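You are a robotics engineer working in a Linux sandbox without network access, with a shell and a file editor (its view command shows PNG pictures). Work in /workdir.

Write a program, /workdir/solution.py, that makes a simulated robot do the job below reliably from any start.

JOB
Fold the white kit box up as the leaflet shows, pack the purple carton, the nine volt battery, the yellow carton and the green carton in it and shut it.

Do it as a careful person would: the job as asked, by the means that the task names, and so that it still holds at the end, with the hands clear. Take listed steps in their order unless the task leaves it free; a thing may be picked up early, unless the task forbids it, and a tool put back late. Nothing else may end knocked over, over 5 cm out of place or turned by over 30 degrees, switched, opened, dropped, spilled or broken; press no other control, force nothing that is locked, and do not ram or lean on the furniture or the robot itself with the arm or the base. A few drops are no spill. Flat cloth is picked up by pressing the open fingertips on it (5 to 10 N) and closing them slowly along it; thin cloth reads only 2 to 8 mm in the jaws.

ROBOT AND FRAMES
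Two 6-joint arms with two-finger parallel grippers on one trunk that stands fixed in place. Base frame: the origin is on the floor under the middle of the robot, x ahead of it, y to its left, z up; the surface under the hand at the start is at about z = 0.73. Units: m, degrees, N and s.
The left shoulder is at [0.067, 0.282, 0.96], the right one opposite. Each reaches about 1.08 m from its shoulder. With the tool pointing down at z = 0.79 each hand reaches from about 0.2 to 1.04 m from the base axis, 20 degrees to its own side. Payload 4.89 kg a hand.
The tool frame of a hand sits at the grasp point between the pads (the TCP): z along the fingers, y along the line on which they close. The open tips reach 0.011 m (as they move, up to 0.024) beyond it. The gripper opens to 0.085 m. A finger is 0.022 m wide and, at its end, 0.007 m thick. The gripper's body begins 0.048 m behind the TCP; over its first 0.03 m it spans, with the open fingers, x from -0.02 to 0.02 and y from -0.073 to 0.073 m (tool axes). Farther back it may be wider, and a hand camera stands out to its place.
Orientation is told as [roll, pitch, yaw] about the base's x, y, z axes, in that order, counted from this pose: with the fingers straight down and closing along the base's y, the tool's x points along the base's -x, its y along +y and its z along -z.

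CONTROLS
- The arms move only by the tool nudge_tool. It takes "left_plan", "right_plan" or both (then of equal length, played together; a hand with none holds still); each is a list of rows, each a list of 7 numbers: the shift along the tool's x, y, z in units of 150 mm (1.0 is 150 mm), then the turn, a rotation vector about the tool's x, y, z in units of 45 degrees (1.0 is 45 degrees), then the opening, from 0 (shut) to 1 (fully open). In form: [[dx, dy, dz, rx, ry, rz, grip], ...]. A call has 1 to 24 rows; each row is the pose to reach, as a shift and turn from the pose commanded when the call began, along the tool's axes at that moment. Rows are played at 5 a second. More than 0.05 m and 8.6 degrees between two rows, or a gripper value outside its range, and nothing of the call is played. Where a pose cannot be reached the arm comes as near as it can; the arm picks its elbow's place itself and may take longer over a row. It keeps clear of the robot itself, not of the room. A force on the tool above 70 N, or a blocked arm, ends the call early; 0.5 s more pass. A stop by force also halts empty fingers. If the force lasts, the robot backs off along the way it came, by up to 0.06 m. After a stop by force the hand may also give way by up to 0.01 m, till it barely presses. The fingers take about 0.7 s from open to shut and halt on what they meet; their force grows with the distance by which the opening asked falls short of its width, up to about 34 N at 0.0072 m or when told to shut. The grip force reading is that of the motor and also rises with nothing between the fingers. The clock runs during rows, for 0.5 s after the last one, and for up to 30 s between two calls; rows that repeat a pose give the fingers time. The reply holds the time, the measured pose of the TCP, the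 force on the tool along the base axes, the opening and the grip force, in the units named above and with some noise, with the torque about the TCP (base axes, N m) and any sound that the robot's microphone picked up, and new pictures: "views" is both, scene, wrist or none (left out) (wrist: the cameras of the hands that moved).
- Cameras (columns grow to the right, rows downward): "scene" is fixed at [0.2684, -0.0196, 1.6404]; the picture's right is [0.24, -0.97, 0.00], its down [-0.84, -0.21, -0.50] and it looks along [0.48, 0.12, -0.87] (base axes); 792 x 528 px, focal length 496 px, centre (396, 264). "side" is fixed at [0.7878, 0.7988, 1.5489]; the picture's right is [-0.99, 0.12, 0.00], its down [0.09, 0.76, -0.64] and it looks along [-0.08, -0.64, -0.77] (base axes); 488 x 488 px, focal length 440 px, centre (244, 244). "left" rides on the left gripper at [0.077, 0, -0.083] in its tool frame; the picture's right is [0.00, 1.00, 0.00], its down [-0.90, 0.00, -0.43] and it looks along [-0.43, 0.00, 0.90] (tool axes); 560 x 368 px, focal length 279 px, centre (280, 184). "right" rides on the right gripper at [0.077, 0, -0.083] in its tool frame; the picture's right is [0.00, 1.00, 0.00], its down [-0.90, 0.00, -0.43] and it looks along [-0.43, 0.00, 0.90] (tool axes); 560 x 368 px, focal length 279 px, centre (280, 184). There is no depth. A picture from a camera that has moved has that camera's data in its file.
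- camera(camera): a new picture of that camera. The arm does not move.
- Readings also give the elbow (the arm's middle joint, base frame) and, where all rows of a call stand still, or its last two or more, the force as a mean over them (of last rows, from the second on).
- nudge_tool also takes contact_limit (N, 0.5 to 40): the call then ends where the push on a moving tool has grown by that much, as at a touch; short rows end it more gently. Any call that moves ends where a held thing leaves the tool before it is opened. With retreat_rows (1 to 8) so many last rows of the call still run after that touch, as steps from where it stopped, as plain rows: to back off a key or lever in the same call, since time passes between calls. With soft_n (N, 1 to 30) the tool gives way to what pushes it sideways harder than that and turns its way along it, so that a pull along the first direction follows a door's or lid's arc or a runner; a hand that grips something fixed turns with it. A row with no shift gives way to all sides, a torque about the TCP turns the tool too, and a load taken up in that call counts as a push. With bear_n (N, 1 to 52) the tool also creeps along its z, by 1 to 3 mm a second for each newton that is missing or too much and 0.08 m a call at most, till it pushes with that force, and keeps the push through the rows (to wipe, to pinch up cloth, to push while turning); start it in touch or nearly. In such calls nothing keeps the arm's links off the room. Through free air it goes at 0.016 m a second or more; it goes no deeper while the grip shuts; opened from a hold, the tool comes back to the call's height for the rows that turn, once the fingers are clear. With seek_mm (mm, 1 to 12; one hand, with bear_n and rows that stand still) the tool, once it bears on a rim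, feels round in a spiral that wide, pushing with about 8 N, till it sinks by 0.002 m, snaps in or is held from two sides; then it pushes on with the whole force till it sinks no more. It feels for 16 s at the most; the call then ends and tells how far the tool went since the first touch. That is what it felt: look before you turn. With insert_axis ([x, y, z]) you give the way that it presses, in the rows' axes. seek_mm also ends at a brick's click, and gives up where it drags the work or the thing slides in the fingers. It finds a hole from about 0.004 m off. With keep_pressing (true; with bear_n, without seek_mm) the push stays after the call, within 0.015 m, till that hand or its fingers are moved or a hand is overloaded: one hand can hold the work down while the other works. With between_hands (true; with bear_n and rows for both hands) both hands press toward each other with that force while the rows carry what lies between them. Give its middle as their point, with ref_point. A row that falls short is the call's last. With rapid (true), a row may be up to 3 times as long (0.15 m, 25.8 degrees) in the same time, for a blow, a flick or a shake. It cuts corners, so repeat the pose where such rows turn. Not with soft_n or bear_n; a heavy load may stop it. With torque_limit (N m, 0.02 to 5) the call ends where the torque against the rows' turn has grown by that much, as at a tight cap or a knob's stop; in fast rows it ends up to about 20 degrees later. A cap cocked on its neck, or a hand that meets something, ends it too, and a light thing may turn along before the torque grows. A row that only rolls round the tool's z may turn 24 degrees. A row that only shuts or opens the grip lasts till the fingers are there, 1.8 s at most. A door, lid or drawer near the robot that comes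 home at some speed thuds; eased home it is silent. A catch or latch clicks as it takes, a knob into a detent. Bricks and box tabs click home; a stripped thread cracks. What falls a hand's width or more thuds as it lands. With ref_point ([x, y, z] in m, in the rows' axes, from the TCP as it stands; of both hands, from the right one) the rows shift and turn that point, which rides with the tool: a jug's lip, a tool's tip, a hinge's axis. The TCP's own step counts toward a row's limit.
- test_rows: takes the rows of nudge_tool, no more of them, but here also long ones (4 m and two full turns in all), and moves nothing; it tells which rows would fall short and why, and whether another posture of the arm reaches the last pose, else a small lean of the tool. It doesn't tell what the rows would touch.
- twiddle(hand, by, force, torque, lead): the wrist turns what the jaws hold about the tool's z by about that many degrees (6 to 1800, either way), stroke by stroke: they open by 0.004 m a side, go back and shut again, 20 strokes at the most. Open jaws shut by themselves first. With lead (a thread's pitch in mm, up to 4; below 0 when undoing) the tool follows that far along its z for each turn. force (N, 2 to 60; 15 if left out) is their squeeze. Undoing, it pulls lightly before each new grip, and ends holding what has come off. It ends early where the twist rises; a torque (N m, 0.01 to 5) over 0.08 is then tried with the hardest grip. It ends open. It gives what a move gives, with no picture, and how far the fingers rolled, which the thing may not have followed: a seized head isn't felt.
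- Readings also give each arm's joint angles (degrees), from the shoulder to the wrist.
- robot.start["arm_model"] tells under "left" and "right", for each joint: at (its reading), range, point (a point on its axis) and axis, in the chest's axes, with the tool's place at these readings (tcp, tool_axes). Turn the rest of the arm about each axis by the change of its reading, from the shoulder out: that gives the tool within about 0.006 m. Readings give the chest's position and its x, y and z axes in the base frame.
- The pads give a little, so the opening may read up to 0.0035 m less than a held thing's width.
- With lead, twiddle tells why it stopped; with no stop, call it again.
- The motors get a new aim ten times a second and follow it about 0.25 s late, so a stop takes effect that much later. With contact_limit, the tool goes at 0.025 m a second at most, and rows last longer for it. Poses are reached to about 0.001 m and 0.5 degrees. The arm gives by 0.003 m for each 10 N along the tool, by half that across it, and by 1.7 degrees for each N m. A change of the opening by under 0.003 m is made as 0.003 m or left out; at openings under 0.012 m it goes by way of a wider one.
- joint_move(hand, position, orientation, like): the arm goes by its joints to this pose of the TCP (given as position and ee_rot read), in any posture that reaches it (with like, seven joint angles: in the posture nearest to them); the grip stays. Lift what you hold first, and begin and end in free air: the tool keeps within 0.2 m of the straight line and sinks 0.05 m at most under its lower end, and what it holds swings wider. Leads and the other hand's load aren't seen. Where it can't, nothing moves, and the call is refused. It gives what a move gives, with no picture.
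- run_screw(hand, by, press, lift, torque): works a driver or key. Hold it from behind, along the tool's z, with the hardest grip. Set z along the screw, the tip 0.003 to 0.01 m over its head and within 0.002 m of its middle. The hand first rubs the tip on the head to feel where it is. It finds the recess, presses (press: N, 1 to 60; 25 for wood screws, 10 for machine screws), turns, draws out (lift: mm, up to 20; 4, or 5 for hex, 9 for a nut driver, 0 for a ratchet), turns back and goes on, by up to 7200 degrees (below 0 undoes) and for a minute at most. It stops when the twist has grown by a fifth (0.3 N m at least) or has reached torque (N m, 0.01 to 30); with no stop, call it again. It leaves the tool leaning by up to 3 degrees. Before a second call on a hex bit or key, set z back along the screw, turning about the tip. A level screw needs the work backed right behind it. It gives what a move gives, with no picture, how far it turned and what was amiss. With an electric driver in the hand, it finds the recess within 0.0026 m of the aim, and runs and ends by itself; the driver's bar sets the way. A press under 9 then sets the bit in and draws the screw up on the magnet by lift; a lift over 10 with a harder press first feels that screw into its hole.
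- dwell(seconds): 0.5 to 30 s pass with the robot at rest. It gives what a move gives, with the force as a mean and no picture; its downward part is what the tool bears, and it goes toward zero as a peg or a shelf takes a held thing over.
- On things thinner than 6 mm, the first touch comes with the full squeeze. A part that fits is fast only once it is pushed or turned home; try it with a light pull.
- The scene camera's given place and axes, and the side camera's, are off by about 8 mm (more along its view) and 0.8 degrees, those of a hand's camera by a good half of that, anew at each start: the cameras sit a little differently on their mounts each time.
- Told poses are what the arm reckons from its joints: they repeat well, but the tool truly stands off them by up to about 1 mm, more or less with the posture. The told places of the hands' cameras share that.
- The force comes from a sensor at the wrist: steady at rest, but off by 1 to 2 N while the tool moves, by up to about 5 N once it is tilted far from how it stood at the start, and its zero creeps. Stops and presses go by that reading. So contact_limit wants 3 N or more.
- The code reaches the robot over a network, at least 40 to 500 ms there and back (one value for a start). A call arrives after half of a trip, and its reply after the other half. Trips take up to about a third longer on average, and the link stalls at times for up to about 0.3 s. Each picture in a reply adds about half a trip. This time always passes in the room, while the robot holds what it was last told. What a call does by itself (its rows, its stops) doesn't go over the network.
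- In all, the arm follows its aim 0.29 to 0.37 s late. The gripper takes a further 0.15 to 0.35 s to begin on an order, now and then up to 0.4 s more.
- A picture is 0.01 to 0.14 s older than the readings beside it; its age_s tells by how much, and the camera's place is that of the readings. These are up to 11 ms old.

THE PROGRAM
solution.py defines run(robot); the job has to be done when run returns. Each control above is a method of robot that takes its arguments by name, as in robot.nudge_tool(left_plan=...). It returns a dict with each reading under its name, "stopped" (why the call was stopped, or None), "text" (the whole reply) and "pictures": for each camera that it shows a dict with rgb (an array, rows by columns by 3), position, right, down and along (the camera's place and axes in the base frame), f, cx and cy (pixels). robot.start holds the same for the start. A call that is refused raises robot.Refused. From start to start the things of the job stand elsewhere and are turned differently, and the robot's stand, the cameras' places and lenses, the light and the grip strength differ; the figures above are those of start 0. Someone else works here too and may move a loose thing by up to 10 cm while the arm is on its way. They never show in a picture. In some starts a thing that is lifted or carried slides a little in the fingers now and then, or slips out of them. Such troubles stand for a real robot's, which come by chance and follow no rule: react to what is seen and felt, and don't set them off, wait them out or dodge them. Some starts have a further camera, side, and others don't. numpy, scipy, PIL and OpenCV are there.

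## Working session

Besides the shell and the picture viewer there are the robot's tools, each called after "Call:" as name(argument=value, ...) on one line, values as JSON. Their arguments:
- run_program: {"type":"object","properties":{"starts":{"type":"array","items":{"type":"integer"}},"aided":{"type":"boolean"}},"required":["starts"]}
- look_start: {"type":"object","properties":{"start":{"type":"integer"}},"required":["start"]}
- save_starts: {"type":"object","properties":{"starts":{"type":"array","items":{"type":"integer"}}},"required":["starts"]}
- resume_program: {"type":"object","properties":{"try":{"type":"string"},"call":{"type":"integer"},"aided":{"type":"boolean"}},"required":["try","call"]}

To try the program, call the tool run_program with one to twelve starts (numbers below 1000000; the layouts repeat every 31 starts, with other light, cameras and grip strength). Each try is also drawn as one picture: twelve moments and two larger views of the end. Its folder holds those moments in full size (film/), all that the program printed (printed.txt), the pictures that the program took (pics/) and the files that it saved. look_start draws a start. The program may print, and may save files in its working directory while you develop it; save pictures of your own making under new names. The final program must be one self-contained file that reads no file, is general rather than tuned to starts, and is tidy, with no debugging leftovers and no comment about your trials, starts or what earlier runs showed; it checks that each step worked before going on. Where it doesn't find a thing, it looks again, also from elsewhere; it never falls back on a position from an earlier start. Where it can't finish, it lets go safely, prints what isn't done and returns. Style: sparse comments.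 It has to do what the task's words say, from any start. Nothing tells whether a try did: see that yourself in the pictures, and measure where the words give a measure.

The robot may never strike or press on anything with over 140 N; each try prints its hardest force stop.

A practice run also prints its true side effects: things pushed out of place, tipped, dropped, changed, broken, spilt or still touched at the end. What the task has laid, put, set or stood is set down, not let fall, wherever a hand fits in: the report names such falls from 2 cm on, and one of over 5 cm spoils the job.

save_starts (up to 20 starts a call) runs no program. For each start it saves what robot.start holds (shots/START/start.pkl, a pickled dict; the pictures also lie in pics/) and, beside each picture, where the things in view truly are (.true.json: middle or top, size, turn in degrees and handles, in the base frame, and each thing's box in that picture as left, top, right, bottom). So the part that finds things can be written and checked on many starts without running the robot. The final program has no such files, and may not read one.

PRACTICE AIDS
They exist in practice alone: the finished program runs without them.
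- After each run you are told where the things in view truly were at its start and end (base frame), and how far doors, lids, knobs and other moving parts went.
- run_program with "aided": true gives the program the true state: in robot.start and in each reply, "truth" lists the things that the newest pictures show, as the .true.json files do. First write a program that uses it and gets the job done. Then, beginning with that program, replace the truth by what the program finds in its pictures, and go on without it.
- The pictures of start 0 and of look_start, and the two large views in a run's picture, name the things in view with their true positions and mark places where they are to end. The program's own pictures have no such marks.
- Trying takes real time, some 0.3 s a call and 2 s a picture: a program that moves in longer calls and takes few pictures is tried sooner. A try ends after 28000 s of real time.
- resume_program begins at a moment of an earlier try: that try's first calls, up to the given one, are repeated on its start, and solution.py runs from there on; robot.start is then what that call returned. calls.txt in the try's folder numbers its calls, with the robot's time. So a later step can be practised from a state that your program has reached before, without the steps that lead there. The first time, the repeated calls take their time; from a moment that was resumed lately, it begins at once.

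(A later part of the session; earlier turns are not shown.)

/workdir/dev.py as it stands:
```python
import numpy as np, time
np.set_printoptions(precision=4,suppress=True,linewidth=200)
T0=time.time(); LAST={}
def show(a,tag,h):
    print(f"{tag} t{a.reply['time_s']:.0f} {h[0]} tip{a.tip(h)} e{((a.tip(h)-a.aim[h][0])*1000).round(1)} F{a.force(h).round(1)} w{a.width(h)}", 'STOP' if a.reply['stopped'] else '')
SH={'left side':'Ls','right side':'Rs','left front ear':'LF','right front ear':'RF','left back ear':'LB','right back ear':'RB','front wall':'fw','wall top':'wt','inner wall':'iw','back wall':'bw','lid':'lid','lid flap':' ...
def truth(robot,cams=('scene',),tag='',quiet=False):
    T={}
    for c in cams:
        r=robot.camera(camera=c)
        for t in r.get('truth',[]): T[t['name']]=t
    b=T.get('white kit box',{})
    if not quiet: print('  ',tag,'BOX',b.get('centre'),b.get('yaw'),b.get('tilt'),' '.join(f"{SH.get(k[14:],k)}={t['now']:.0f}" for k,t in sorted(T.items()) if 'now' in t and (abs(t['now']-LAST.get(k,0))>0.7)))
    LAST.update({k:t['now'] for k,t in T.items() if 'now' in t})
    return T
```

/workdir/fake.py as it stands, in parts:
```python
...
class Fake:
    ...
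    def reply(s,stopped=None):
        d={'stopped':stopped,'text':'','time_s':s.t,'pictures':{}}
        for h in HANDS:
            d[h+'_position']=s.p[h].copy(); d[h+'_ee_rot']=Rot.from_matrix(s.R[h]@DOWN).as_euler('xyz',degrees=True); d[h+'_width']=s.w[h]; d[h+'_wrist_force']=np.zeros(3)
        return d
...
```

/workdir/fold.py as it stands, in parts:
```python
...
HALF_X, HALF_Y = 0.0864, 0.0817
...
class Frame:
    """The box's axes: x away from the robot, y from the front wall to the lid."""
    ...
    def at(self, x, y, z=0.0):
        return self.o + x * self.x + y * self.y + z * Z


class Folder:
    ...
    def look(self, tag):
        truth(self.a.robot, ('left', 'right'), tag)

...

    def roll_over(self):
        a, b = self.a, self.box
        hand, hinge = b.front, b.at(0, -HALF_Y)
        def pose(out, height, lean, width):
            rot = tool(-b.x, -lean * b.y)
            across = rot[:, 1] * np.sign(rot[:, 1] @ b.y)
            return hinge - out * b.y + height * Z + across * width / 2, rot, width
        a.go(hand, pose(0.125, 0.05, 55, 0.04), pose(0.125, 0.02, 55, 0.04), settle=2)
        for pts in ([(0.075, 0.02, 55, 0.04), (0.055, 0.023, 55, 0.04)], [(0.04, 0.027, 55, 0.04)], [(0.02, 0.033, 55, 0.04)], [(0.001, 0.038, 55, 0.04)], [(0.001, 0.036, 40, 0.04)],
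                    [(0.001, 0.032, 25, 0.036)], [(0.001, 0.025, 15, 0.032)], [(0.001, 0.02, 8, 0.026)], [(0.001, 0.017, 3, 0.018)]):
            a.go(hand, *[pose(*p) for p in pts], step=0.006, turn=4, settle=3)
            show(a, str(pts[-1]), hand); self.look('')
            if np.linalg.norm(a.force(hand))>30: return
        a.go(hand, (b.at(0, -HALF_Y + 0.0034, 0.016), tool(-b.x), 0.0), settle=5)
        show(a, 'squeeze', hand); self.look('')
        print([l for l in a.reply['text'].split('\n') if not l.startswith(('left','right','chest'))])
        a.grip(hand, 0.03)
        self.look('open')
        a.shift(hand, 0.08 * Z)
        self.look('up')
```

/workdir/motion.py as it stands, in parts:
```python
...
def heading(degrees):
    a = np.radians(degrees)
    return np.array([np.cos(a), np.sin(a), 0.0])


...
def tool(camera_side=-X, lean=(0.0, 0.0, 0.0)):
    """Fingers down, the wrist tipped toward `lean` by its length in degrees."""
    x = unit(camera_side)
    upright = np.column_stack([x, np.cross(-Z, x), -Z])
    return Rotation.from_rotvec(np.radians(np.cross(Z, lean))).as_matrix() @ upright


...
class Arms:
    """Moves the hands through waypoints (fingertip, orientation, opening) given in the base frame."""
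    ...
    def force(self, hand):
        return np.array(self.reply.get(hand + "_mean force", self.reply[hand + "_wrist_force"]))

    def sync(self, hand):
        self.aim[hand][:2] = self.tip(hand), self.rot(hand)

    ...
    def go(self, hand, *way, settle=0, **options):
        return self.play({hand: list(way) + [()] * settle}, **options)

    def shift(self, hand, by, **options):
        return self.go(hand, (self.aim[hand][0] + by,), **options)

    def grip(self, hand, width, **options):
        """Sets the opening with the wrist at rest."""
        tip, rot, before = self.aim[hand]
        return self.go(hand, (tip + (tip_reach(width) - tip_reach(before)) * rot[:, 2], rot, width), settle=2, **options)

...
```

```bash
cd /workdir && cat clear.py fake.py dry.py topv.py mont.py; ls shots/14 shots/14/pics runs/025_start14 runs/025_start14/film
```

```text
import numpy as np, kin
from motion import *
def caps(h,tip,R,w):
    p=tip-tip_reach(w)*R[:,2]
    q,m,k=kin.ik(h,p,R); n=-k['n']*SIDE[h]; S=kin.SH[h]; e=k['elbow']; z=R[:,2]; x=R[:,0]; y=R[:,1]; W=k['W']; u=k['u']
    t=p+0.0237*z; hw=0.045+0.014*w/0.085
    C={'upper':(S+0.138*n,e+0.138*n,0.05),'elbow':(e+0.02*n,e+0.14*n,0.055),'fore':(e,k['p4'],0.04),'w1':(k['p4']-0.02*n,k['p4']+0.12*n,0.04),
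       'w2':(k['p5']-0.01*u,k['p5']+0.11*u,0.04),'w3':(W-0.02*z,t-0.13*z,0.04),'link':(t-0.085*z-hw*y,t-0.085*z+hw*y,0.02),
       'cam':(t-0.122*z+0.085*x-0.01*y,t-0.122*z+0.085*x+0.01*y,0.022),'blk':(t-0.122*z-0.035*x,t-0.122*z+0.07*x,0.022),
       'f1':(tip-0.011*z+(w/2+0.002)*y,t-0.06*z+(w/2+0.01)*y,0.012),'f2':(tip-0.011*z-(w/2+0.002)*y,t-0.06*z-(w/2+0.01)*y,0.012)}
    return C,q,m
def segd(a,b,c,d):
    u=b-a; v=d-c; w=a-c; A=u@u;B=u@v;Cc=v@v;D=u@w;E=v@w; den=A*Cc-B*B
    s=np.clip((B*E-Cc*D)/den,0,1) if den>1e-12 else 0.
    t=np.clip((B*s+E)/Cc,0,1); s=np.clip((B*t-D)/A,0,1)
    return np.linalg.norm(w+s*u-t*v)
def clearance(L,Rr):
    a,ql,ml=caps('left',*L); b,qr,mr=caps('right',*Rr)
    best=min((segd(*a[i][:2],*b[j][:2])-a[i][2]-b[j][2],i,j) for i in a for j in b)
    return best,ml,mr,ql,qr
if __name__=='__main__':
    c=np.array([0.726,-0.068,0.73])
    hold=(c+[0.03,0,0.006],tool(-X,20*X),0.085)
    R=tool(-X,-40*X); 
    for p in ([0.555,-0.047,0.868],[0.56,-0.068,0.72],[0.58,-0.068,0.72],[0.58,-0.02,0.72]):
        print(p,clearance((np.array(p),R,0),hold)[:3])
    for l in (12,20,30):
        print(l,clearance((c+[-0.07,0,0.025],tool(-X,-l*X),0),hold)[:3],clearance((c+[-0.1,0,0.04],tool(-X,-l*X),0),hold)[:3])
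    print('far',clearance((c+[-0.05,0,0.006],tool(-X,-20*X),0.085),(c+[0.068,0,0.025],tool(-X),0))[:3])
"""Dry run: a robot that follows its rows exactly; logs clearances and reach margins per stage."""
import numpy as np, sys, collections
from scipy.spatial.transform import Rotation as Rot
from motion import *
import clear, kin
GRIP={'link','cam','blk','f1','f2'}
class Fake:
    def __init__(s):
        s.p={'left':np.array([0.6,0.33,0.95]),'right':np.array([0.6,-0.33,0.95])}; s.R={h:DOWN.copy() for h in HANDS}; s.w={h:0.085 for h in HANDS}
        s.t=0; s.start=s.reply(); s.stage=''; s.log=collections.OrderedDict()
    def reply(s,stopped=None):
        d={'stopped':stopped,'text':'','time_s':s.t,'pictures':{}}
        for h in HANDS:
            d[h+'_position']=s.p[h].copy(); d[h+'_ee_rot']=Rot.from_matrix(s.R[h]@DOWN).as_euler('xyz',degrees=True); d[h+'_width']=s.w[h]; d[h+'_wrist_force']=np.zeros(3)
        return d
    def note(s):
        C={};L=s.log.setdefault(s.stage,dict(arm=(9,),grip=(9,),left=9,right=9,q6=0,q5=180,low=9))
        for h in HANDS:
            C[h],q,m=clear.caps(h,s.p[h]+tip_reach(s.w[h])*s.R[h][:,2],s.R[h],s.w[h]); L[h]=min(L[h],m); L['low']=min(L['low'],9,*[min(c[0][2],c[1][2])-c[2]-0.73 for k,c in C[h].items() if k not in('f1','f2') and max(c[0][0],c[1][0])>0.6]); L['q6']=max(L['q6'],abs(q[5])); L['q5']=min(L['q5'],q[4],180-q[4])
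        for i,a in C['left'].items():
            for j,b in C['right'].items():
                if np.linalg.norm(a[0]+a[1]-b[0]-b[1])>1.0: continue
                d=clear.segd(*a[:2],*b[:2])-a[2]-b[2]; k='grip' if (i in GRIP or j in GRIP) and not {i,j}&{'upper','elbow','fore'} else 'arm'
                L[k]=min(L[k],(round(float(d),3),i,j))
    def nudge_tool(s,left_plan=None,right_plan=None,**kw):
        P={h:p for h,p in (('left',left_plan),('right',right_plan)) if p}; n=len(next(iter(P.values()))); o={h:(s.p[h].copy(),s.R[h].copy()) for h in P}
        stop=kw.get('contact_limit',99)<10
        for h in P:
            r=np.vstack([np.zeros(7),P[h]])
            assert np.linalg.norm(np.diff(r[:,:3],axis=0),axis=1).max()*0.15<=0.05,(s.stage,'step')
            rr=Rot.from_rotvec(r[:,3:6]*45,degrees=True); assert np.degrees((rr[:-1].inv()*rr[1:]).magnitude()).max()<=8.6,(s.stage,'turn')
        for i in range(n//2+1 if stop else n):
            for h in P:
                r=np.array(P[h][i]); s.p[h]=o[h][0]+o[h][1]@r[:3]*0.15; s.R[h]=o[h][1]@Rot.from_rotvec(r[3:6]*45,degrees=True).as_matrix(); s.w[h]=r[6]*0.085
            s.note(); s.t+=0.2
        s.t+=0.8
        return s.reply('touch' if stop else None)
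    def camera(s,camera): return s.reply()
    def report(s):
        for k,L in s.log.items(): print(f"{k:10s} arm{L['arm']} grip{L['grip']} reach L{L['left']:.3f} R{L['right']:.3f} q6 {L['q6']:.0f} q5 {L['q5']:.0f} low {L['low']:.3f}")
        print('time',round(s.t))
import sys,io,contextlib
from fake import *
import fold
def dry(c,yaw,stages):
    r=Fake(); a=Arms(r); f=fold.Folder(a,fold.Frame(c,heading(yaw+90)))
    with contextlib.redirect_stdout(io.StringIO()):
        for h in HANDS: f.park(h)
        for st in stages:
            r.stage=st; eval('f.'+st)
    print('---',c,yaw); r.report()
if __name__=='__main__':
    for c in eval(sys.argv[1]): dry(c[:2],c[2] if len(c)>2 else 0,sys.argv[2:])
import pickle,json,glob,numpy as np,cv2
def load(s): return pickle.load(open(f'/workdir/shots/{s}/start.pkl','rb'))
def truth(s):
    loc={}
    for f in sorted(glob.glob(f'/workdir/shots/{s}/pics/*.true.json')):
        for t in json.load(open(f))['things']: loc[t['name']]=t
    return loc
def proj(c,P):
    d=P-np.array(c['position']); z=d@np.array(c['along'])
    return np.stack([c['cx']+c['f']*(d@np.array(c['right']))/z,c['cy']+c['f']*(d@np.array(c['down']))/z],-1)
def top(c,x0,x1,y0,y1,res,z=0.73):
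    xs=np.arange(x1,x0,-res); ys=np.arange(y1,y0,-res)
    P=np.stack([*np.meshgrid(xs,ys,indexing='ij'),np.full((len(xs),len(ys)),z)],-1)
    uv=proj(c,P).astype(np.float32)
    return cv2.remap(np.asarray(c['rgb']),uv[...,0],uv[...,1],cv2.INTER_LINEAR)
if __name__=='__main__':
    ims=[]
    for s in range(31):
        st=load(s); res=0.004
        im=top(st['pictures']['scene'],0.4,1.3,-0.65,0.65,res).copy()
        f=lambda x,y:(int((0.65-y)/res),int((1.3-x)/res))
        for y,col in((0.42,(255,0,0)),(-0.42,(0,255,255))): cv2.circle(im,f(0.06,y),int(0.925/res),col,1)
        cv2.putText(im,str(s),(5,20),0,0.7,(255,255,0),2); ims.append(im)
    ims+= [ims[0]*0]*5
    M=np.vstack([np.hstack(ims[i*6:i*6+6]) for i in range(6)])
    cv2.imwrite('/tmp/a.png',M[:-len(ims[0])//8,:,::-1])
import sys,glob
from PIL import Image, ImageDraw
def mont(files,out='/tmp/a.png',cols=3,w=560):
    ims=[Image.open(f).convert('RGB') for f in files]
    h=max(int(i.height*w/i.width) for i in ims)
    M=Image.new('RGB',(w*min(cols,len(ims)),h*((len(ims)+cols-1)//cols)))
    for k,(i,f) in enumerate(zip(ims,files)):
        i=i.resize((w,int(i.height*w/i.width)),Image.LANCZOS); ImageDraw.Draw(i).text((3,3),f.split('/')[-1],fill=(255,255,0)); M.paste(i,((k%cols)*w,(k//cols)*h))
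    M.save(out)
if __name__=='__main__':
    mont(sys.argv[3:],cols=int(sys.argv[1]),w=int(sys.argv[2]))
runs/025_start14:
calls.txt
film
film.png
pics
printed.txt
solution.py

runs/025_start14/film:
00_53s.png
01_66s.png
02_78s.png
03_89s.png
04_103s.png
05_118s.png
06_143s.png
07_162s.png
08_181s.png
09_203s.png
10_226s.png
11_250s.png

shots/14:
pics
start.pkl

shots/14/pics:
000_left.json
000_left.png
000_left.true.json
000_right.json
000_right.png
000_right.true.json
000_scene.json
000_scene.png
000_scene.true.json
000_side.json
000_side.png
000_side.true.json
```

View /workdir/runs/025_start14/film.png

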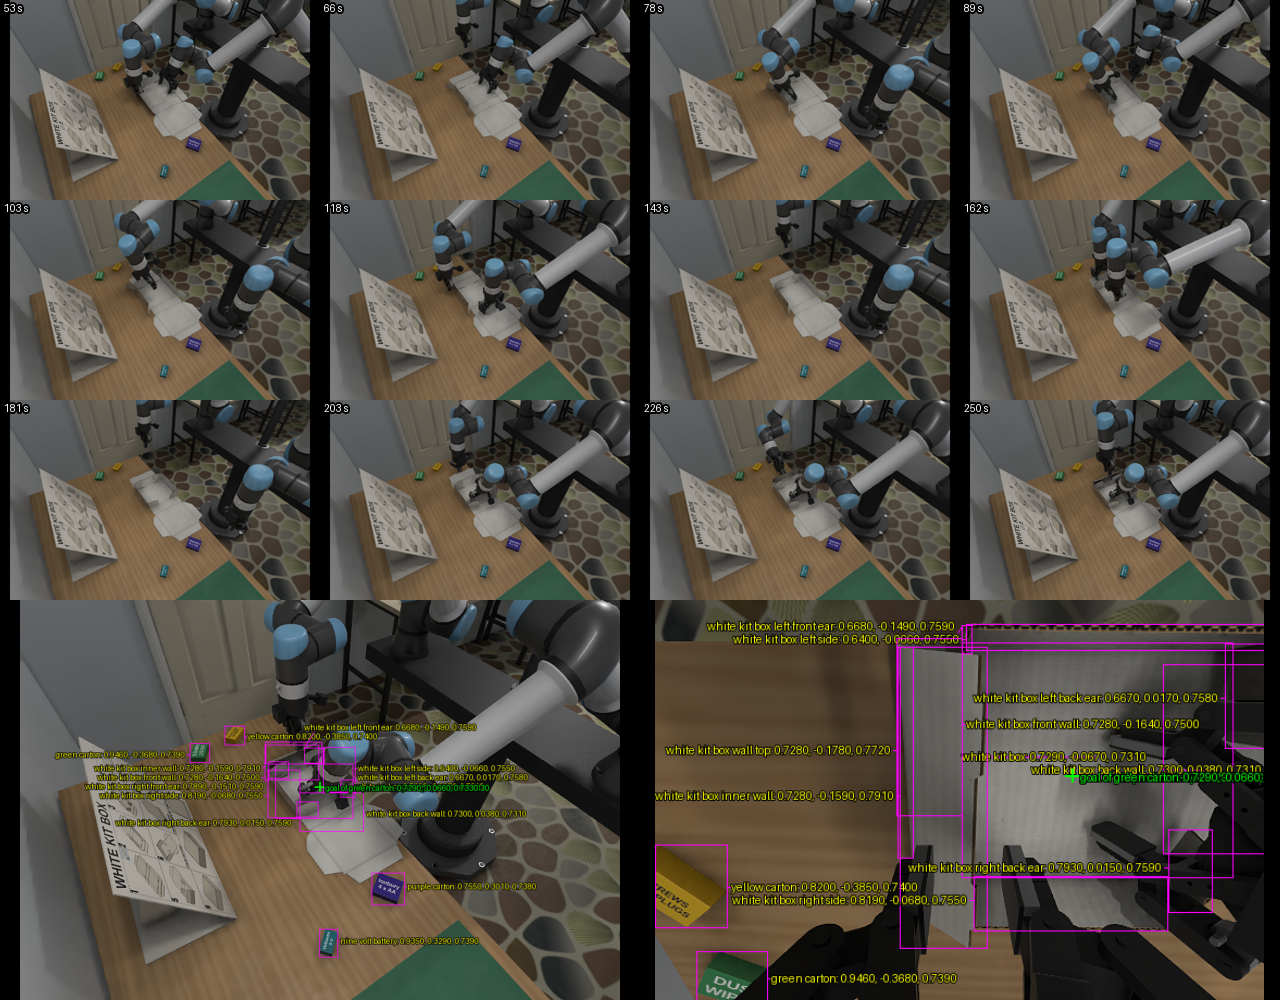

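```bash
cd /workdir && python - <<'E'
s=open('fold.py').read()
i=s.index('    def roll_over(self):')
s=s[:i]+'''    def roll_over(self):
        a, b = self.a, self.box
        hand, hinge = b.front, b.at(0, -HALF_Y)
        def pose(out, height, lean, width):
            rot = tool(-b.x, -lean * b.y)
            across = rot[:, 1] * np.sign(rot[:, 1] @ b.y)
            return hinge - out * b.y + height * Z + across * width / 2, rot, width
        a.go(hand, pose(0.125, 0.05, 55, 0.04), pose(0.125, 0.02, 55, 0.04), settle=2)
        for pts in ([(0.075, 0.02, 55, 0.04), (0.055, 0.023, 55, 0.04), (0.04, 0.027, 55, 0.04), (0.02, 0.033, 55, 0.042), (0.001, 0.037, 55, 0.046)], [(0.001, 0.035, 38, 0.048)],
                    [(0.001, 0.031, 23, 0.047)], [(0.001, 0.027, 13, 0.039)], [(0.001, 0.024, 8, 0.029)], [(0.001, 0.023, 4, 0.019)], [(0.001, 0.024, 2, 0.014)], [(0.0015, 0.025, 0, 0.008)], [(0.0015, 0.020, 0, 0.008)], [(0.0015, 0.018, 0, 0.0)]):
            for k in range(3):
                if a.go(hand, *[pose(*p) for p in pts], step=0.006, turn=4, settle=3): break
                print(a.reply['stopped']); pts=pts[-1:]
            show(a, str(pts[-1]), hand); self.look('')
            if np.linalg.norm(a.force(hand))>40: return
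        a.grip(hand, 0.03)
        self.look('open')
        a.shift(hand, 0.08 * Z)
        self.look('up')
'''
open('fold.py','w').write(s)
s=open('dev.py').read()
s=s.replace("""'STOP' if a.reply['stopped'] else '')""","""'STOP' if a.reply['stopped'] else '', *[l for l in a.reply['text'].split('\\n') if l and not l.startswith(('left','right','chest','time_s','truth'))][:2])""")
open('dev.py','w').write(s)
E
```

```text
(no output)
```

Call:
resume_program(try="023_start14", call=124, aided=true)

```text
start 14: the program ran to its end; ended at 253 s after 39 calls; force stops 0; side effects: kit box is still touched; picture: runs/026_start14/film.png
truly, at the start (base frame, m): white kit box middle [0.783, -0.067, 0.731], turned 0.0 degrees; purple carton middle [0.755, 0.301, 0.738], turned 124.0 degrees; white kit box inside top [0.783, -0.065, 0.733], turned 0.0 degrees; nine volt battery middle [0.935, 0.329, 0.739], turned -139.0 degrees; yellow carton middle [0.729, -0.305, 0.74], turned 39.0 degrees; green carton middle [0.946, -0.368, 0.739], turned 58.0 degrees; white kit box left lid wing middle [0.683, 0.143, 0.731], turned to 0.0 degrees (shut 90.0, open 0.0); white kit box lid flap middle [0.784, 0.235, 0.731], turned to 0.0 degrees (shut 90.0, open 0.0); white kit box lid middle [0.783, 0.139, 0.731], turned to 0.0 degrees (shut 90.0, open 0.0); white kit box left back ear middle [0.673, 0.039, 0.731], turned to 0.0 degrees (shut 90.0, open 0.0); white kit box inner wall middle [0.783, -0.227, 0.731], turned to 0.0 degrees (shut 90.0, open 0.0); white kit box wall top middle [0.783, -0.2, 0.731], turned to -0.0 degrees (shut 90.0, open 0.0); white kit box back wall middle [0.783, 0.039, 0.731], turned to -0.0 degrees (shut 90.0, open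 0.0); white kit box left front ear middle [0.672, -0.174, 0.731], turned to -0.0 degrees (shut 90.0, open 0.0); white kit box front wall middle [0.783, -0.173, 0.731], turned to -0.0 degrees (shut 90.0, open 0.0); white kit box right lid wing middle [0.884, 0.142, 0.731], turned to 0.0 degrees (shut 90.0, open 0.0)
truly, at the end (base frame, m): white kit box middle [0.729, -0.067, 0.731], turned -1.0 degrees; purple carton middle [0.755, 0.301, 0.738], turned 124.0 degrees; white kit box inside top [0.729, -0.066, 0.733], turned -1.0 degrees; nine volt battery middle [0.935, 0.329, 0.739], turned -139.0 degrees; yellow carton middle [0.82, -0.385, 0.74], turned 38.0 degrees; green carton middle [0.946, -0.368, 0.739], turned 58.0 degrees; white kit box inner wall middle [0.728, -0.157, 0.785], turned to 63.4 degrees (shut 90.0, open 0.0); white kit box back wall middle [0.73, 0.038, 0.732], turned to 0.0 degrees (shut 90.0, open 0.0); white kit box right back ear middle [0.793, 0.015, 0.759], turned to 79.9 degrees (shut 90.0, open 0.0); white kit box wall top middle [0.728, -0.179, 0.773], turned to 41.3 degrees (shut 90.0, open 0.0); white kit box left back ear middle [0.667, 0.017, 0.758], turned to 77.8 degrees (shut 90.0, open 0.0); white kit box right side middle [0.819, -0.068, 0.755], turned to 82.6 degrees (shut 90.0, open 0.0); white kit box left side middle [0.64, -0.066, 0.755], turned to 83.1 degrees (shut 90.0, open 0.0); white kit box front wall middle [0.728, -0.164, 0.751], turned to 51.8 degrees (shut 90.0, open 0.0); white kit box right front ear middle [0.789, -0.151, 0.759], turned to 81.6 degrees (shut 90.0, open 0.0); white kit box left front ear middle [0.668, -0.149, 0.759], turned to 82.0 degrees (shut 90.0, open 0.0)
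truly, parts that move: white kit box left lid wing turns from 90 (shut) to 0 (open) degrees: 0 at the start, 0 to 0 on the way, 0 at the end; white kit box lid flap turns from 90 (shut) to 0 (open) degrees: 0 at the start, 0 to 0 on the way, 0 at the end; white kit box lid turns from 90 (shut) to 0 (open) degrees: 0 at the start, 0 to 0.1 on the way, -0 at the end; white kit box left back ear turns from 90 (shut) to 0 (open) degrees: 0 at the start, -68.8 to 148.6 on the way, 77.8 at the end; white kit box inner wall turns from 90 (shut) to 0 (open) degrees: 0 at the start, 0 to 110.3 on the way, 63.4 at the end; white kit box wall top turns from 90 (shut) to 0 (open) degrees: -0 at the start, -0.1 to 74.4 on the way, 41.3 at the end; white kit box back wall turns from 90 (shut) to 0 (open) degrees: -0 at the start, -0.1 to -0 on the way, 0 at the end; white kit box left front ear turns from 90 (shut) to 0 (open) degrees: -0 at the start, -68.9 to 151.9 on the way, 82 at the end
    BOX [0.729, -0.067, 0.731] 0.0 0 fw=18 iw=11 LB=78 LF=80 Ls=80 RB=80 RF=77 Rs=78 wt=37
(0.001, 0.037, 55, 0.046) t229 r tip[ 0.7293 -0.1372  0.7858] e[ 0.3 -0.7 -0.1] F[ 1.4 -4.9  3.3] w0.0459 
    BOX [0.729, -0.067, 0.731] -1.0 0 fw=88 iw=12 LF=94 Ls=78 RF=96 Rs=76 wt=41
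(0.001, 0.035, 38, 0.048) t232 r tip[ 0.7294 -0.131   0.7805] e[ 0.4 -0.2  0.7] F[-0.1 -4.2  4.4] w0.049 
    BOX [0.729, -0.067, 0.731] -1.0 0 fw=92 iw=17 LF=103 Ls=80 RF=105 Rs=79 wt=50
(0.001, 0.031, 23, 0.047) t234 r tip[ 0.7294 -0.1277  0.7737] e[0.4 0.4 3.5] F[-2.1 -2.8 10. ] w0.0479 
    BOX [0.729, -0.067, 0.731] -1.0 0 fw=92 iw=39 Ls=83 Rs=83 wt=52
(0.001, 0.027, 13, 0.039) t237 r tip[ 0.7289 -0.1307  0.762 ] e[-0.1  0.   0.6] F[-0.8 -0.8  6.7] w0.0401 
    BOX [0.729, -0.067, 0.731] -1.0 0 fw=90 iw=57 LF=93 Ls=86 RF=93 Rs=86 wt=62
(0.001, 0.024, 8, 0.029) t239 r tip[ 0.7298 -0.1353  0.7581] e[0.8 0.  2.1] F[-1.2 -1.3  5. ] w0.0299 
    BOX [0.729, -0.067, 0.731] -1.0 0 iw=66 LF=91 Ls=87 RF=91 Rs=87 wt=71
(0.001, 0.023, 4, 0.019) t240 r tip[ 0.7297 -0.1403  0.7549] e[ 0.7 -0.   1.3] F[ 0.  -1.2  4.6] w0.0207 
    BOX [0.729, -0.067, 0.731] -1.0 0 fw=88 iw=82 LF=89 RF=89 wt=74
(0.001, 0.024, 2, 0.014) t243 r tip[ 0.7293 -0.1438  0.7546] e[ 0.3 -1.1  0.3] F[ 1.5 -0.6  1.3] w0.0119 
    BOX [0.729, -0.067, 0.731] -1.0 0 fw=89 iw=102 wt=70
(0.0015, 0.025, 0, 0.008) t245 r tip[ 0.7293 -0.1447  0.7543] e[ 0.3  1.5 -0.7] F[ 1.1  3.5 -0. ] w0.0109 
    BOX [0.729, -0.067, 0.731] -1.0 0 iw=107
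(0.0015, 0.02, 0, 0.008) t247 r tip[ 0.7293 -0.1448  0.7541] e[0.3 1.4 4.1] F[-1.7  3.6  8.8] w0.0109 
    BOX [0.729, -0.067, 0.731] -1.0 0 
(0.0015, 0.018, 0, 0.0) t248 r tip[ 0.7291 -0.1454  0.7541] e[0.1 4.8 6.1] F[-2.3 11.  12.6] w0.0092 
    BOX [0.729, -0.067, 0.731] -1.0 0 iw=110
   open BOX [0.729, -0.067, 0.731] -1.0 0 fw=88 iw=93 wt=63
   up BOX [0.729, -0.067, 0.731] -1.0 0 fw=52 iw=63 LF=82 Ls=83 RF=82 Rs=83 wt=41
```

```bash
cd /workdir && grep -n nudge runs/026_start14/calls.txt | tail -8 && cat > solution.py <<'E'
import sys; sys.path.insert(0,'/workdir')
from fold import *
def box_from_truth(robot,cams):
    t=truth(robot,cams)['white kit box']
    return Frame(t['centre'],heading(t['yaw']+90))
def run(robot):
    a=Arms(robot); f=Folder(a,None); h='right'
    f.box=box_from_truth(robot,('left',))
    a.aim[h][2]=0.008; a.sync(h)
    for n in (15,25,35,45):
        a.go(h,(),(),(),(),bear_n=n); show(a,f'bear{n}',h); f.look(''); a.sync(h)
        if 'click' in a.reply['text']: break
    a.grip(h,0.03,check=False); show(a,'open',h); f.look('open')
    a.sync(h); a.shift(h,0.08*Z,check=False); f.look('up')
E
```

```text
140:140 238.6 s nudge_tool
143:143 240.4 s nudge_tool
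146:146 243.0 s nudge_tool
149:149 244.8 s nudge_tool
152:152 246.6 s nudge_tool
155:155 248.4 s nudge_tool
158:158 251.5 s nudge_tool
161:161 253.1 s nudge_tool
```

Call:
resume_program(try="026_start14", call=149, aided=true)

```text
start 14: the program ran to its end; ended at 258 s after 19 calls; force stops 0; side effects: kit box is still touched; picture: runs/027_start14/film.png
truly, at the start (base frame, m): white kit box middle [0.783, -0.067, 0.731], turned 0.0 degrees; purple carton middle [0.755, 0.301, 0.738], turned 124.0 degrees; white kit box inside top [0.783, -0.065, 0.733], turned 0.0 degrees; nine volt battery middle [0.935, 0.329, 0.739], turned -139.0 degrees; yellow carton middle [0.729, -0.305, 0.74], turned 39.0 degrees; green carton middle [0.946, -0.368, 0.739], turned 58.0 degrees; white kit box left lid wing middle [0.683, 0.143, 0.731], turned to 0.0 degrees (shut 90.0, open 0.0); white kit box lid flap middle [0.784, 0.235, 0.731], turned to 0.0 degrees (shut 90.0, open 0.0); white kit box lid middle [0.783, 0.139, 0.731], turned to 0.0 degrees (shut 90.0, open 0.0); white kit box left back ear middle [0.673, 0.039, 0.731], turned to 0.0 degrees (shut 90.0, open 0.0); white kit box inner wall middle [0.783, -0.227, 0.731], turned to 0.0 degrees (shut 90.0, open 0.0); white kit box wall top middle [0.783, -0.2, 0.731], turned to -0.0 degrees (shut 90.0, open 0.0); white kit box back wall middle [0.783, 0.039, 0.731], turned to -0.0 degrees (shut 90.0, open 0.0); white kit box left front ear middle [0.672, -0.174, 0.731], turned to -0.0 degrees (shut 90.0, open 0.0); white kit box front wall middle [0.783, -0.173, 0.731], turned to -0.0 degrees (shut 90.0, open 0.0); white kit box right lid wing middle [0.884, 0.142, 0.731], turned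 to 0.0 degrees (shut 90.0, open 0.0)
truly, at the end (base frame, m): white kit box middle [0.729, -0.067, 0.731], turned -1.0 degrees; purple carton middle [0.755, 0.301, 0.738], turned 124.0 degrees; white kit box inside top [0.729, -0.066, 0.733], turned -1.0 degrees; nine volt battery middle [0.935, 0.329, 0.739], turned -139.0 degrees; yellow carton middle [0.82, -0.385, 0.74], turned 38.0 degrees; green carton middle [0.946, -0.368, 0.739], turned 58.0 degrees; white kit box inner wall middle [0.728, -0.156, 0.785], turned to 64.6 degrees (shut 90.0, open 0.0); white kit box wall top middle [0.728, -0.178, 0.773], turned to 41.3 degrees (shut 90.0, open 0.0); white kit box front wall middle [0.728, -0.164, 0.751], turned to 51.8 degrees (shut 90.0, open 0.0); white kit box back wall middle [0.731, 0.038, 0.731], turned to 0.0 degrees (shut 90.0, open 0.0); white kit box right back ear middle [0.793, 0.015, 0.759], turned to 79.9 degrees (shut 90.0, open 0.0); white kit box right front ear middle [0.789, -0.15, 0.759], turned to 81.6 degrees (shut 90.0, open 0.0); white kit box left front ear middle [0.668, -0.149, 0.759], turned to 82.0 degrees (shut 90.0, open 0.0); white kit box left back ear middle [0.667, 0.017, 0.758], turned to 77.8 degrees (shut 90.0, open 0.0); white kit box right side middle [0.819, -0.068, 0.755], turned to 82.6 degrees (shut 90.0, open 0.0); white kit box left side middle [0.64, -0.066, 0.755], turned to 83.1 degrees (shut 90.0, open 0.0)
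truly, parts that move: white kit box left lid wing turns from 90 (shut) to 0 (open) degrees: 0 at the start, 0 to 0 on the way, 0 at the end; white kit box lid flap turns from 90 (shut) to 0 (open) degrees: 0 at the start, 0 to 0 on the way, 0 at the end; white kit box lid turns from 90 (shut) to 0 (open) degrees: 0 at the start, 0 to 0 on the way, 0 at the end; white kit box left back ear turns from 90 (shut) to 0 (open) degrees: 0 at the start, 0 to 77.8 on the way, 77.8 at the end; white kit box inner wall turns from 90 (shut) to 0 (open) degrees: 0 at the start, 0 to 109.2 on the way, 64.6 at the end; white kit box wall top turns from 90 (shut) to 0 (open) degrees: -0 at the start, -0 to 74.4 on the way, 41.3 at the end; white kit box back wall turns from 90 (shut) to 0 (open) degrees: -0 at the start, -0 to -0 on the way, 0 at the end; white kit box left front ear turns from 90 (shut) to 0 (open) degrees: -0 at the start, -0 to 103.4 on the way, 82 at the end
    BOX [0.729, -0.067, 0.731] -1.0 0 fw=90 iw=107 LB=78 LF=90 Ls=88 RB=80 RF=90 Rs=88 wt=70
bear15 t246 r tip[ 0.7298 -0.1448  0.7501] e[ 0.6  0.  -4. ] F[-1.4  3.5  9. ] w0.0109 
    BOX [0.729, -0.067, 0.731] -1.0 0 
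bear25 t248 r tip[ 0.7303 -0.1447  0.7381] e[  0.5   0.1 -12. ] F[-0.2  3.1 11.6] w0.0109 
    BOX [0.729, -0.067, 0.731] -1.0 0 iw=109
bear35 t250 r tip[ 0.7305 -0.1447  0.7327] e[ 0.2  0.  -5.4] F[-4.4  0.8 24.6] w0.0105 
    BOX [0.729, -0.067, 0.731] -1.0 0 
bear45 t252 r tip[ 0.7306 -0.1448  0.7326] e[ 0.1 -0.1 -0.1] F[-9.9 -1.4 42.8] w0.0105 
    BOX [0.729, -0.067, 0.731] -1.0 0 
open t256 r tip[ 0.7301 -0.1461  0.7341] e[-0.5 -1.4  0.7] F[0.2 1.4 0.6] w0.0309 
   open BOX [0.729, -0.067, 0.731] -1.0 0 fw=89 iw=102 wt=65
   up BOX [0.729, -0.067, 0.731] -1.0 0 fw=52 iw=65 LF=82 Ls=83 RF=82 Rs=83 wt=41
```

```bash
cd /workdir && python - <<'E'
s=open('fold.py').read()
i=s.index('        for pts in ([(0.075, 0.02, 55, 0.04)')
s=s[:i]+'''        for pts in ([(0.075, 0.02, 55, 0.04), (0.055, 0.023, 55, 0.04), (0.04, 0.027, 55, 0.04), (0.02, 0.033, 55, 0.04), (0.001, 0.038, 55, 0.04), (0.001, 0.036, 40, 0.04), (0.001, 0.032, 25, 0.036)],
                    [(0.001, 0.025, 15, 0.032)], [(0.001, 0.02, 8, 0.026)], [(0.001, 0.021, 4, 0.022)], [(0.001, 0.025, 3, 0.018)], [(0.001, 0.029, 2, 0.014)], [(0.0015, 0.031, 0, 0.008)], [(0.0015, 0.031, 0, 0.0)], [(0.0015, 0.02, 0, 0.0)], [(0.0015, 0.008, 0, 0.0)]):
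            if pts[-1][3] == 0: pts = [(pts[0][0] - 0.005,) + pts[0][1:]]
            for k in range(3):
                if a.go(hand, *[pose(*p) for p in pts], step=0.006, turn=4, settle=3, check=False): break
                print(a.reply['stopped']); pts=pts[-1:]
            show(a, str(pts[-1]), hand); self.look('')
            if np.linalg.norm(a.force(hand))>45: break
        a.grip(hand, 0.03, check=False)
        self.look('open')
        a.shift(hand, 0.08 * Z)
        self.look('up')
'''
open('fold.py','w').write(s)
E
cp runs/026_start14/solution.py solution.py
```

```text
(no output)
```

Call:
resume_program(try="023_start14", call=124, aided=true)

```text
start 14: the program ran to its end; ended at 255 s after 39 calls; force stops 0; side effects: kit box is still touched; picture: runs/028_start14/film.png
truly, at the start (base frame, m): white kit box middle [0.783, -0.067, 0.731], turned 0.0 degrees; purple carton middle [0.755, 0.301, 0.738], turned 124.0 degrees; white kit box inside top [0.783, -0.065, 0.733], turned 0.0 degrees; nine volt battery middle [0.935, 0.329, 0.739], turned -139.0 degrees; yellow carton middle [0.729, -0.305, 0.74], turned 39.0 degrees; green carton middle [0.946, -0.368, 0.739], turned 58.0 degrees; white kit box left lid wing middle [0.683, 0.143, 0.731], turned to 0.0 degrees (shut 90.0, open 0.0); white kit box lid flap middle [0.784, 0.235, 0.731], turned to 0.0 degrees (shut 90.0, open 0.0); white kit box lid middle [0.783, 0.139, 0.731], turned to 0.0 degrees (shut 90.0, open 0.0); white kit box left back ear middle [0.673, 0.039, 0.731], turned to 0.0 degrees (shut 90.0, open 0.0); white kit box inner wall middle [0.783, -0.227, 0.731], turned to 0.0 degrees (shut 90.0, open 0.0); white kit box wall top middle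 [0.783, -0.2, 0.731], turned to -0.0 degrees (shut 90.0, open 0.0); white kit box back wall middle [0.783, 0.039, 0.731], turned to -0.0 degrees (shut 90.0, open 0.0); white kit box left front ear middle [0.672, -0.174, 0.731], turned to -0.0 degrees (shut 90.0, open 0.0); white kit box front wall middle [0.783, -0.173, 0.731], turned to -0.0 degrees (shut 90.0, open 0.0); white kit box right lid wing middle [0.884, 0.142, 0.731], turned to 0.0 degrees (shut 90.0, open 0.0)
truly, at the end (base frame, m): white kit box middle [0.73, -0.069, 0.731], turned -1.0 degrees; purple carton middle [0.755, 0.301, 0.738], turned 124.0 degrees; white kit box inside top [0.73, -0.067, 0.733], turned -1.0 degrees; nine volt battery middle [0.935, 0.329, 0.739], turned -139.0 degrees; yellow carton middle [0.82, -0.385, 0.74], turned 38.0 degrees; green carton middle [0.946, -0.368, 0.739], turned 58.0 degrees; white kit box inner wall middle [0.729, -0.159, 0.789], turned to 36.5 degrees (shut 90.0, open 0.0); white kit box wall top middle [0.728, -0.179, 0.772], turned to 56.4 degrees (shut 90.0, open 0.0); white kit box back wall middle [0.731, 0.037, 0.731], turned to 0.0 degrees (shut 90.0, open 0.0); white kit box right back ear middle [0.794, 0.014, 0.759], turned to 79.9 degrees (shut 90.0, open 0.0); white kit box left back ear middle [0.667, 0.016, 0.758], turned to 77.8 degrees (shut 90.0, open 0.0); white kit box front wall middle [0.729, -0.165, 0.75], turned to 51.0 degrees (shut 90.0, open 0.0); white kit box right side middle [0.819, -0.07, 0.755], turned to 82.6 degrees (shut 90.0, open 0.0); white kit box left side middle [0.64, -0.068, 0.755], turned to 83.1 degrees (shut 90.0, open 0.0); white kit box left front ear middle [0.668, -0.15, 0.759], turned to 81.8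 degrees (shut 90.0, open 0.0); white kit box right front ear middle [0.79, -0.152, 0.759], turned to 81.4 degrees (shut 90.0, open 0.0)
truly, parts that move: white kit box left lid wing turns from 90 (shut) to 0 (open) degrees: 0 at the start, 0 to 0 on the way, 0 at the end; white kit box lid flap turns from 90 (shut) to 0 (open) degrees: 0 at the start, 0 to 0 on the way, 0 at the end; white kit box lid turns from 90 (shut) to 0 (open) degrees: 0 at the start, 0 to 0 on the way, 0 at the end; white kit box left back ear turns from 90 (shut) to 0 (open) degrees: 0 at the start, 0 to 77.8 on the way, 77.8 at the end; white kit box inner wall turns from 90 (shut) to 0 (open) degrees: 0 at the start, 0 to 64 on the way, 36.5 at the end; white kit box wall top turns from 90 (shut) to 0 (open) degrees: -0 at the start, -0 to 97.8 on the way, 56.4 at the end; white kit box back wall turns from 90 (shut) to 0 (open) degrees: -0 at the start, -0 to 0.2 on the way, 0 at the end; white kit box left front ear turns from 90 (shut) to 0 (open) degrees: -0 at the start, -0 to 102.7 on the way, 81.8 at the end
    BOX [0.729, -0.067, 0.731] 0.0 0 fw=18 iw=11 LB=78 LF=80 Ls=80 RB=80 RF=77 Rs=78 wt=37
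(0.001, 0.032, 25, 0.036) t230 r tip[ 0.7294 -0.1323  0.7721] e[0.4 1.1 2.5] F[-0.9 -1.6  6.9] w0.0367 
    BOX [0.729, -0.067, 0.731] -1.0 0 fw=91 iw=22 LF=103 Ls=87 RF=104 Rs=87 wt=72
(0.001, 0.025, 15, 0.032) t232 r tip[ 0.7294 -0.1341  0.7623] e[0.4 0.2 3.1] F[ 0.8 -1.8  6.2] w0.0313 
    BOX [0.729, -0.067, 0.731] -1.0 0 iw=24 LF=93 Ls=90 RF=93 Rs=90 wt=97
(0.001, 0.02, 8, 0.026) t235 r tip[ 0.729  -0.1364  0.7529] e[0.  0.5 1. ] F[ 0.3 -2.9  5.8] w0.0269 
    BOX [0.729, -0.067, 0.731] -1.0 0 iw=47 LF=90 RF=90
(0.001, 0.021, 4, 0.022) t237 r tip[ 0.7291 -0.1387  0.7521] e[ 0.1 -0.   0.3] F[ 2.  -0.7  0.8] w0.0224 
    BOX [0.729, -0.067, 0.731] -1.0 0 iw=55 wt=98
(0.001, 0.025, 3, 0.018) t240 r tip[ 0.7289 -0.1404  0.7552] e[-0.1  0.4 -0.3] F[-0.5  0.6 -3.5] w0.0197 
    BOX [0.729, -0.067, 0.731] -1.0 0 fw=89 iw=59 wt=97
(0.001, 0.029, 2, 0.014) t242 r tip[ 0.7289 -0.1417  0.7568] e[-0.1  1.  -2.5] F[ 0.7  1.6 -8.8] w0.018 
    BOX [0.729, -0.067, 0.731] -1.0 0 iw=62
(0.0015, 0.031, 0, 0.008) t243 r tip[ 0.7289 -0.143   0.7583] e[-0.1  3.2 -2.7] F[ 1.3  8.2 -9.8] w0.0177 
    BOX [0.729, -0.068, 0.732] -1.0 0 
(-0.0035, 0.031, 0, 0.0) t245 r tip[ 0.729  -0.1433  0.7585] e[ 0.   1.9 -2.5] F[ 0.8  4.7 -8.7] w0.0173 
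    BOX [0.729, -0.069, 0.732] -1.0 0 
(-0.0035, 0.02, 0, 0.0) t248 r tip[ 0.7291 -0.1435  0.758 ] e[0.1 1.7 8. ] F[-5.6  2.8 12.3] w0.0173 
    BOX [0.729, -0.069, 0.731] -1.0 0 
(-0.0035, 0.008, 0, 0.0) t250 r tip[ 0.7292 -0.1435  0.758 ] e[ 0.2  1.7 20. ] F[-12.7   0.2  37.2] w0.0173 
    BOX [0.729, -0.069, 0.731] -1.0 0 
   open BOX [0.73, -0.069, 0.731] -1.0 0 fw=88 iw=52 wt=92
   up BOX [0.73, -0.069, 0.731] -1.0 0 fw=51 iw=36 LF=82 Ls=83 RF=81 Rs=83 wt=56
```

```bash
cd /workdir && cat > solution.py <<'E'
import sys; sys.path.insert(0,'/workdir')
from fold import *
def box_from_truth(robot,cams):
    t=truth(robot,cams)['white kit box']
    return Frame(t['centre'],heading(t['yaw']+90))
def run(robot):
    a=Arms(robot); f=Folder(a,None); h='right'
    f.box=box_from_truth(robot,('left',))
    a.aim[h][2]=0.008; a.sync(h)
    a.go(h,(a.aim[h][0]-0.001*Y,None,0.0),settle=4,check=False); show(a,'sq',h); f.look('')
    for n in range(5):
        a.go(h,(a.aim[h][0]-0.005*Z,),step=0.002,settle=3,check=False); show(a,f'down{n}',h); f.look('')
        if 'click' in a.reply['text'] or a.force(h)[2]>45: break
    print({k:v['now'] for k,v in truth(robot,('right','left','scene')).items() if 'wall' in k})
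    a.sync(h);a.grip(h,0.03,check=False); show(a,'open',h); f.look('open')
    a.sync(h); a.shift(h,0.08*Z,check=False); f.look('up')
E
```

```text
(no output)
```

Call:
resume_program(try="026_start14", call=149, aided=true)

```text
start 14: the program ran to its end; ended at 263 s after 28 calls; force stops 0; side effects: kit box is still touched; picture: runs/029_start14/film.png
truly, at the start (base frame, m): white kit box middle [0.783, -0.067, 0.731], turned 0.0 degrees; purple carton middle [0.755, 0.301, 0.738], turned 124.0 degrees; white kit box inside top [0.783, -0.065, 0.733], turned 0.0 degrees; nine volt battery middle [0.935, 0.329, 0.739], turned -139.0 degrees; yellow carton middle [0.729, -0.305, 0.74], turned 39.0 degrees; green carton middle [0.946, -0.368, 0.739], turned 58.0 degrees; white kit box left lid wing middle [0.683, 0.143, 0.731], turned to 0.0 degrees (shut 90.0, open 0.0); white kit box lid flap middle [0.784, 0.235, 0.731], turned to 0.0 degrees (shut 90.0, open 0.0); white kit box lid middle [0.783, 0.139, 0.731], turned to 0.0 degrees (shut 90.0, open 0.0); white kit box left back ear middle [0.673, 0.039, 0.731], turned to 0.0 degrees (shut 90.0, open 0.0); white kit box inner wall middle [0.783, -0.227, 0.731], turned to 0.0 degrees (shut 90.0, open 0.0); white kit box wall top middle [0.783, -0.2, 0.731], turned to -0.0 degrees (shut 90.0, open 0.0); white kit box back wall middle [0.783, 0.039, 0.731], turned to -0.0 degrees (shut 90.0, open 0.0); white kit box left front ear middle [0.672, -0.174, 0.731], turned to -0.0 degrees (shut 90.0, open 0.0); white kit box front wall middle [0.783, -0.173, 0.731], turned to -0.0 degrees (shut 90.0, open 0.0); white kit box right lid wing middle [0.884, 0.142, 0.731], turned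 to 0.0 degrees (shut 90.0, open 0.0)
truly, at the end (base frame, m): white kit box middle [0.729, -0.068, 0.731], turned -1.0 degrees; purple carton middle [0.755, 0.301, 0.738], turned 124.0 degrees; white kit box inside top [0.729, -0.066, 0.733], turned -1.0 degrees; nine volt battery middle [0.935, 0.329, 0.739], turned -139.0 degrees; yellow carton middle [0.82, -0.385, 0.74], turned 38.0 degrees; green carton middle [0.946, -0.368, 0.739], turned 58.0 degrees; white kit box wall top middle [0.728, -0.146, 0.78], turned to 77.2 degrees (shut 90.0, open 0.0); white kit box inner wall middle [0.729, -0.142, 0.757], turned to 101.8 degrees (shut 90.0, open 0.0); white kit box front wall middle [0.728, -0.149, 0.756], turned to 89.6 degrees (shut 90.0, open 0.0); white kit box back wall middle [0.731, 0.038, 0.731], turned to 0.0 degrees (shut 90.0, open 0.0); white kit box right back ear middle [0.791, 0.015, 0.756], turned to 79.9 degrees (shut 90.0, open 0.0); white kit box left back ear middle [0.67, 0.017, 0.756], turned to 77.8 degrees (shut 90.0, open 0.0); white kit box right side middle [0.816, -0.069, 0.756], turned to 88.6 degrees (shut 90.0, open 0.0); white kit box left side middle [0.642, -0.067, 0.756], turned to 88.6 degrees (shut 90.0, open 0.0); white kit box left front ear middle [0.671, -0.145, 0.756], turned to 89.6 degrees (shut 90.0, open 0.0); white kit box lid middle [0.732, 0.139, 0.732], turned to -0.0 degrees (shut 90.0, open 0.0)
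truly, parts that move: white kit box left lid wing turns from 90 (shut) to 0 (open) degrees: 0 at the start, 0 to 0 on the way, 0 at the end; white kit box lid flap turns from 90 (shut) to 0 (open) degrees: 0 at the start, 0 to 0 on the way, 0 at the end; white kit box lid turns from 90 (shut) to 0 (open) degrees: 0 at the start, 0 to 0 on the way, -0 at the end; white kit box left back ear turns from 90 (shut) to 0 (open) degrees: 0 at the start, 0 to 77.8 on the way, 77.8 at the end; white kit box inner wall turns from 90 (shut) to 0 (open) degrees: 0 at the start, 0 to 108.5 on the way, 101.8 at the end; white kit box wall top turns from 90 (shut) to 0 (open) degrees: -0 at the start, -0 to 78.4 on the way, 77.2 at the end; white kit box back wall turns from 90 (shut) to 0 (open) degrees: -0 at the start, -0 to -0 on the way, 0 at the end; white kit box left front ear turns from 90 (shut) to 0 (open) degrees: -0 at the start, -0 to 89.9 on the way, 89.6 at the end
    BOX [0.729, -0.067, 0.731] -1.0 0 fw=90 iw=107 LB=78 LF=90 Ls=88 RB=80 Rs=88 wt=70
sq t247 r tip[ 0.729  -0.1457  0.7544] e[-0.2  0.1  0.3] F[-0.1  4.4  0.1] w0.0092 
    BOX [0.729, -0.067, 0.731] -1.0 0 iw=108 wt=72
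down0 t249 r tip[ 0.729  -0.1457  0.7544] e[-0.2  0.1  5.3] F[-0.3  4.3  9.4] w0.0092 
    BOX [0.729, -0.067, 0.731] -1.0 0 
down1 t251 r tip[ 0.729  -0.1458  0.7543] e[-0.2  0.  10.2] F[-3.6  3.3 19.9] w0.0092 
    BOX [0.729, -0.067, 0.731] -1.0 0 
down2 t253 r tip[ 0.7297 -0.1458  0.7521] e[ 0.5  0.  13. ] F[-5.1  2.8 25.8] w0.0095 
    BOX [0.729, -0.068, 0.731] -1.0 0 iw=107 wt=74
down3 t256 r tip[ 0.7305 -0.1458  0.7476] e[ 1.3 -0.  13.5] F[-4.1  1.5 25.9] w0.0095 
    BOX [0.729, -0.068, 0.731] -1.0 0 iw=105 wt=76
down4 t258 r tip[ 0.7313 -0.1461  0.743 ] e[ 2.1 -0.3 13.9] F[-1.9  3.5 25.9] w0.0092 
    BOX [0.729, -0.068, 0.731] -1.0 0 iw=103 wt=78
    BOX [0.729, -0.068, 0.731] -1.0 0 
{'white kit box inner wall': 102.1, 'white kit box front wall': 89.7, 'white kit box wall top': 78.4, 'white kit box back wall': 0.0}
open t261 r tip[ 0.7315 -0.146   0.7434] e[ 0.2  0.1 -0.2] F[0.3 0.5 0.3] w0.0303 
   open BOX [0.729, -0.068, 0.731] -1.0 0 wt=77
   up BOX [0.729, -0.068, 0.731] -1.0 0
```

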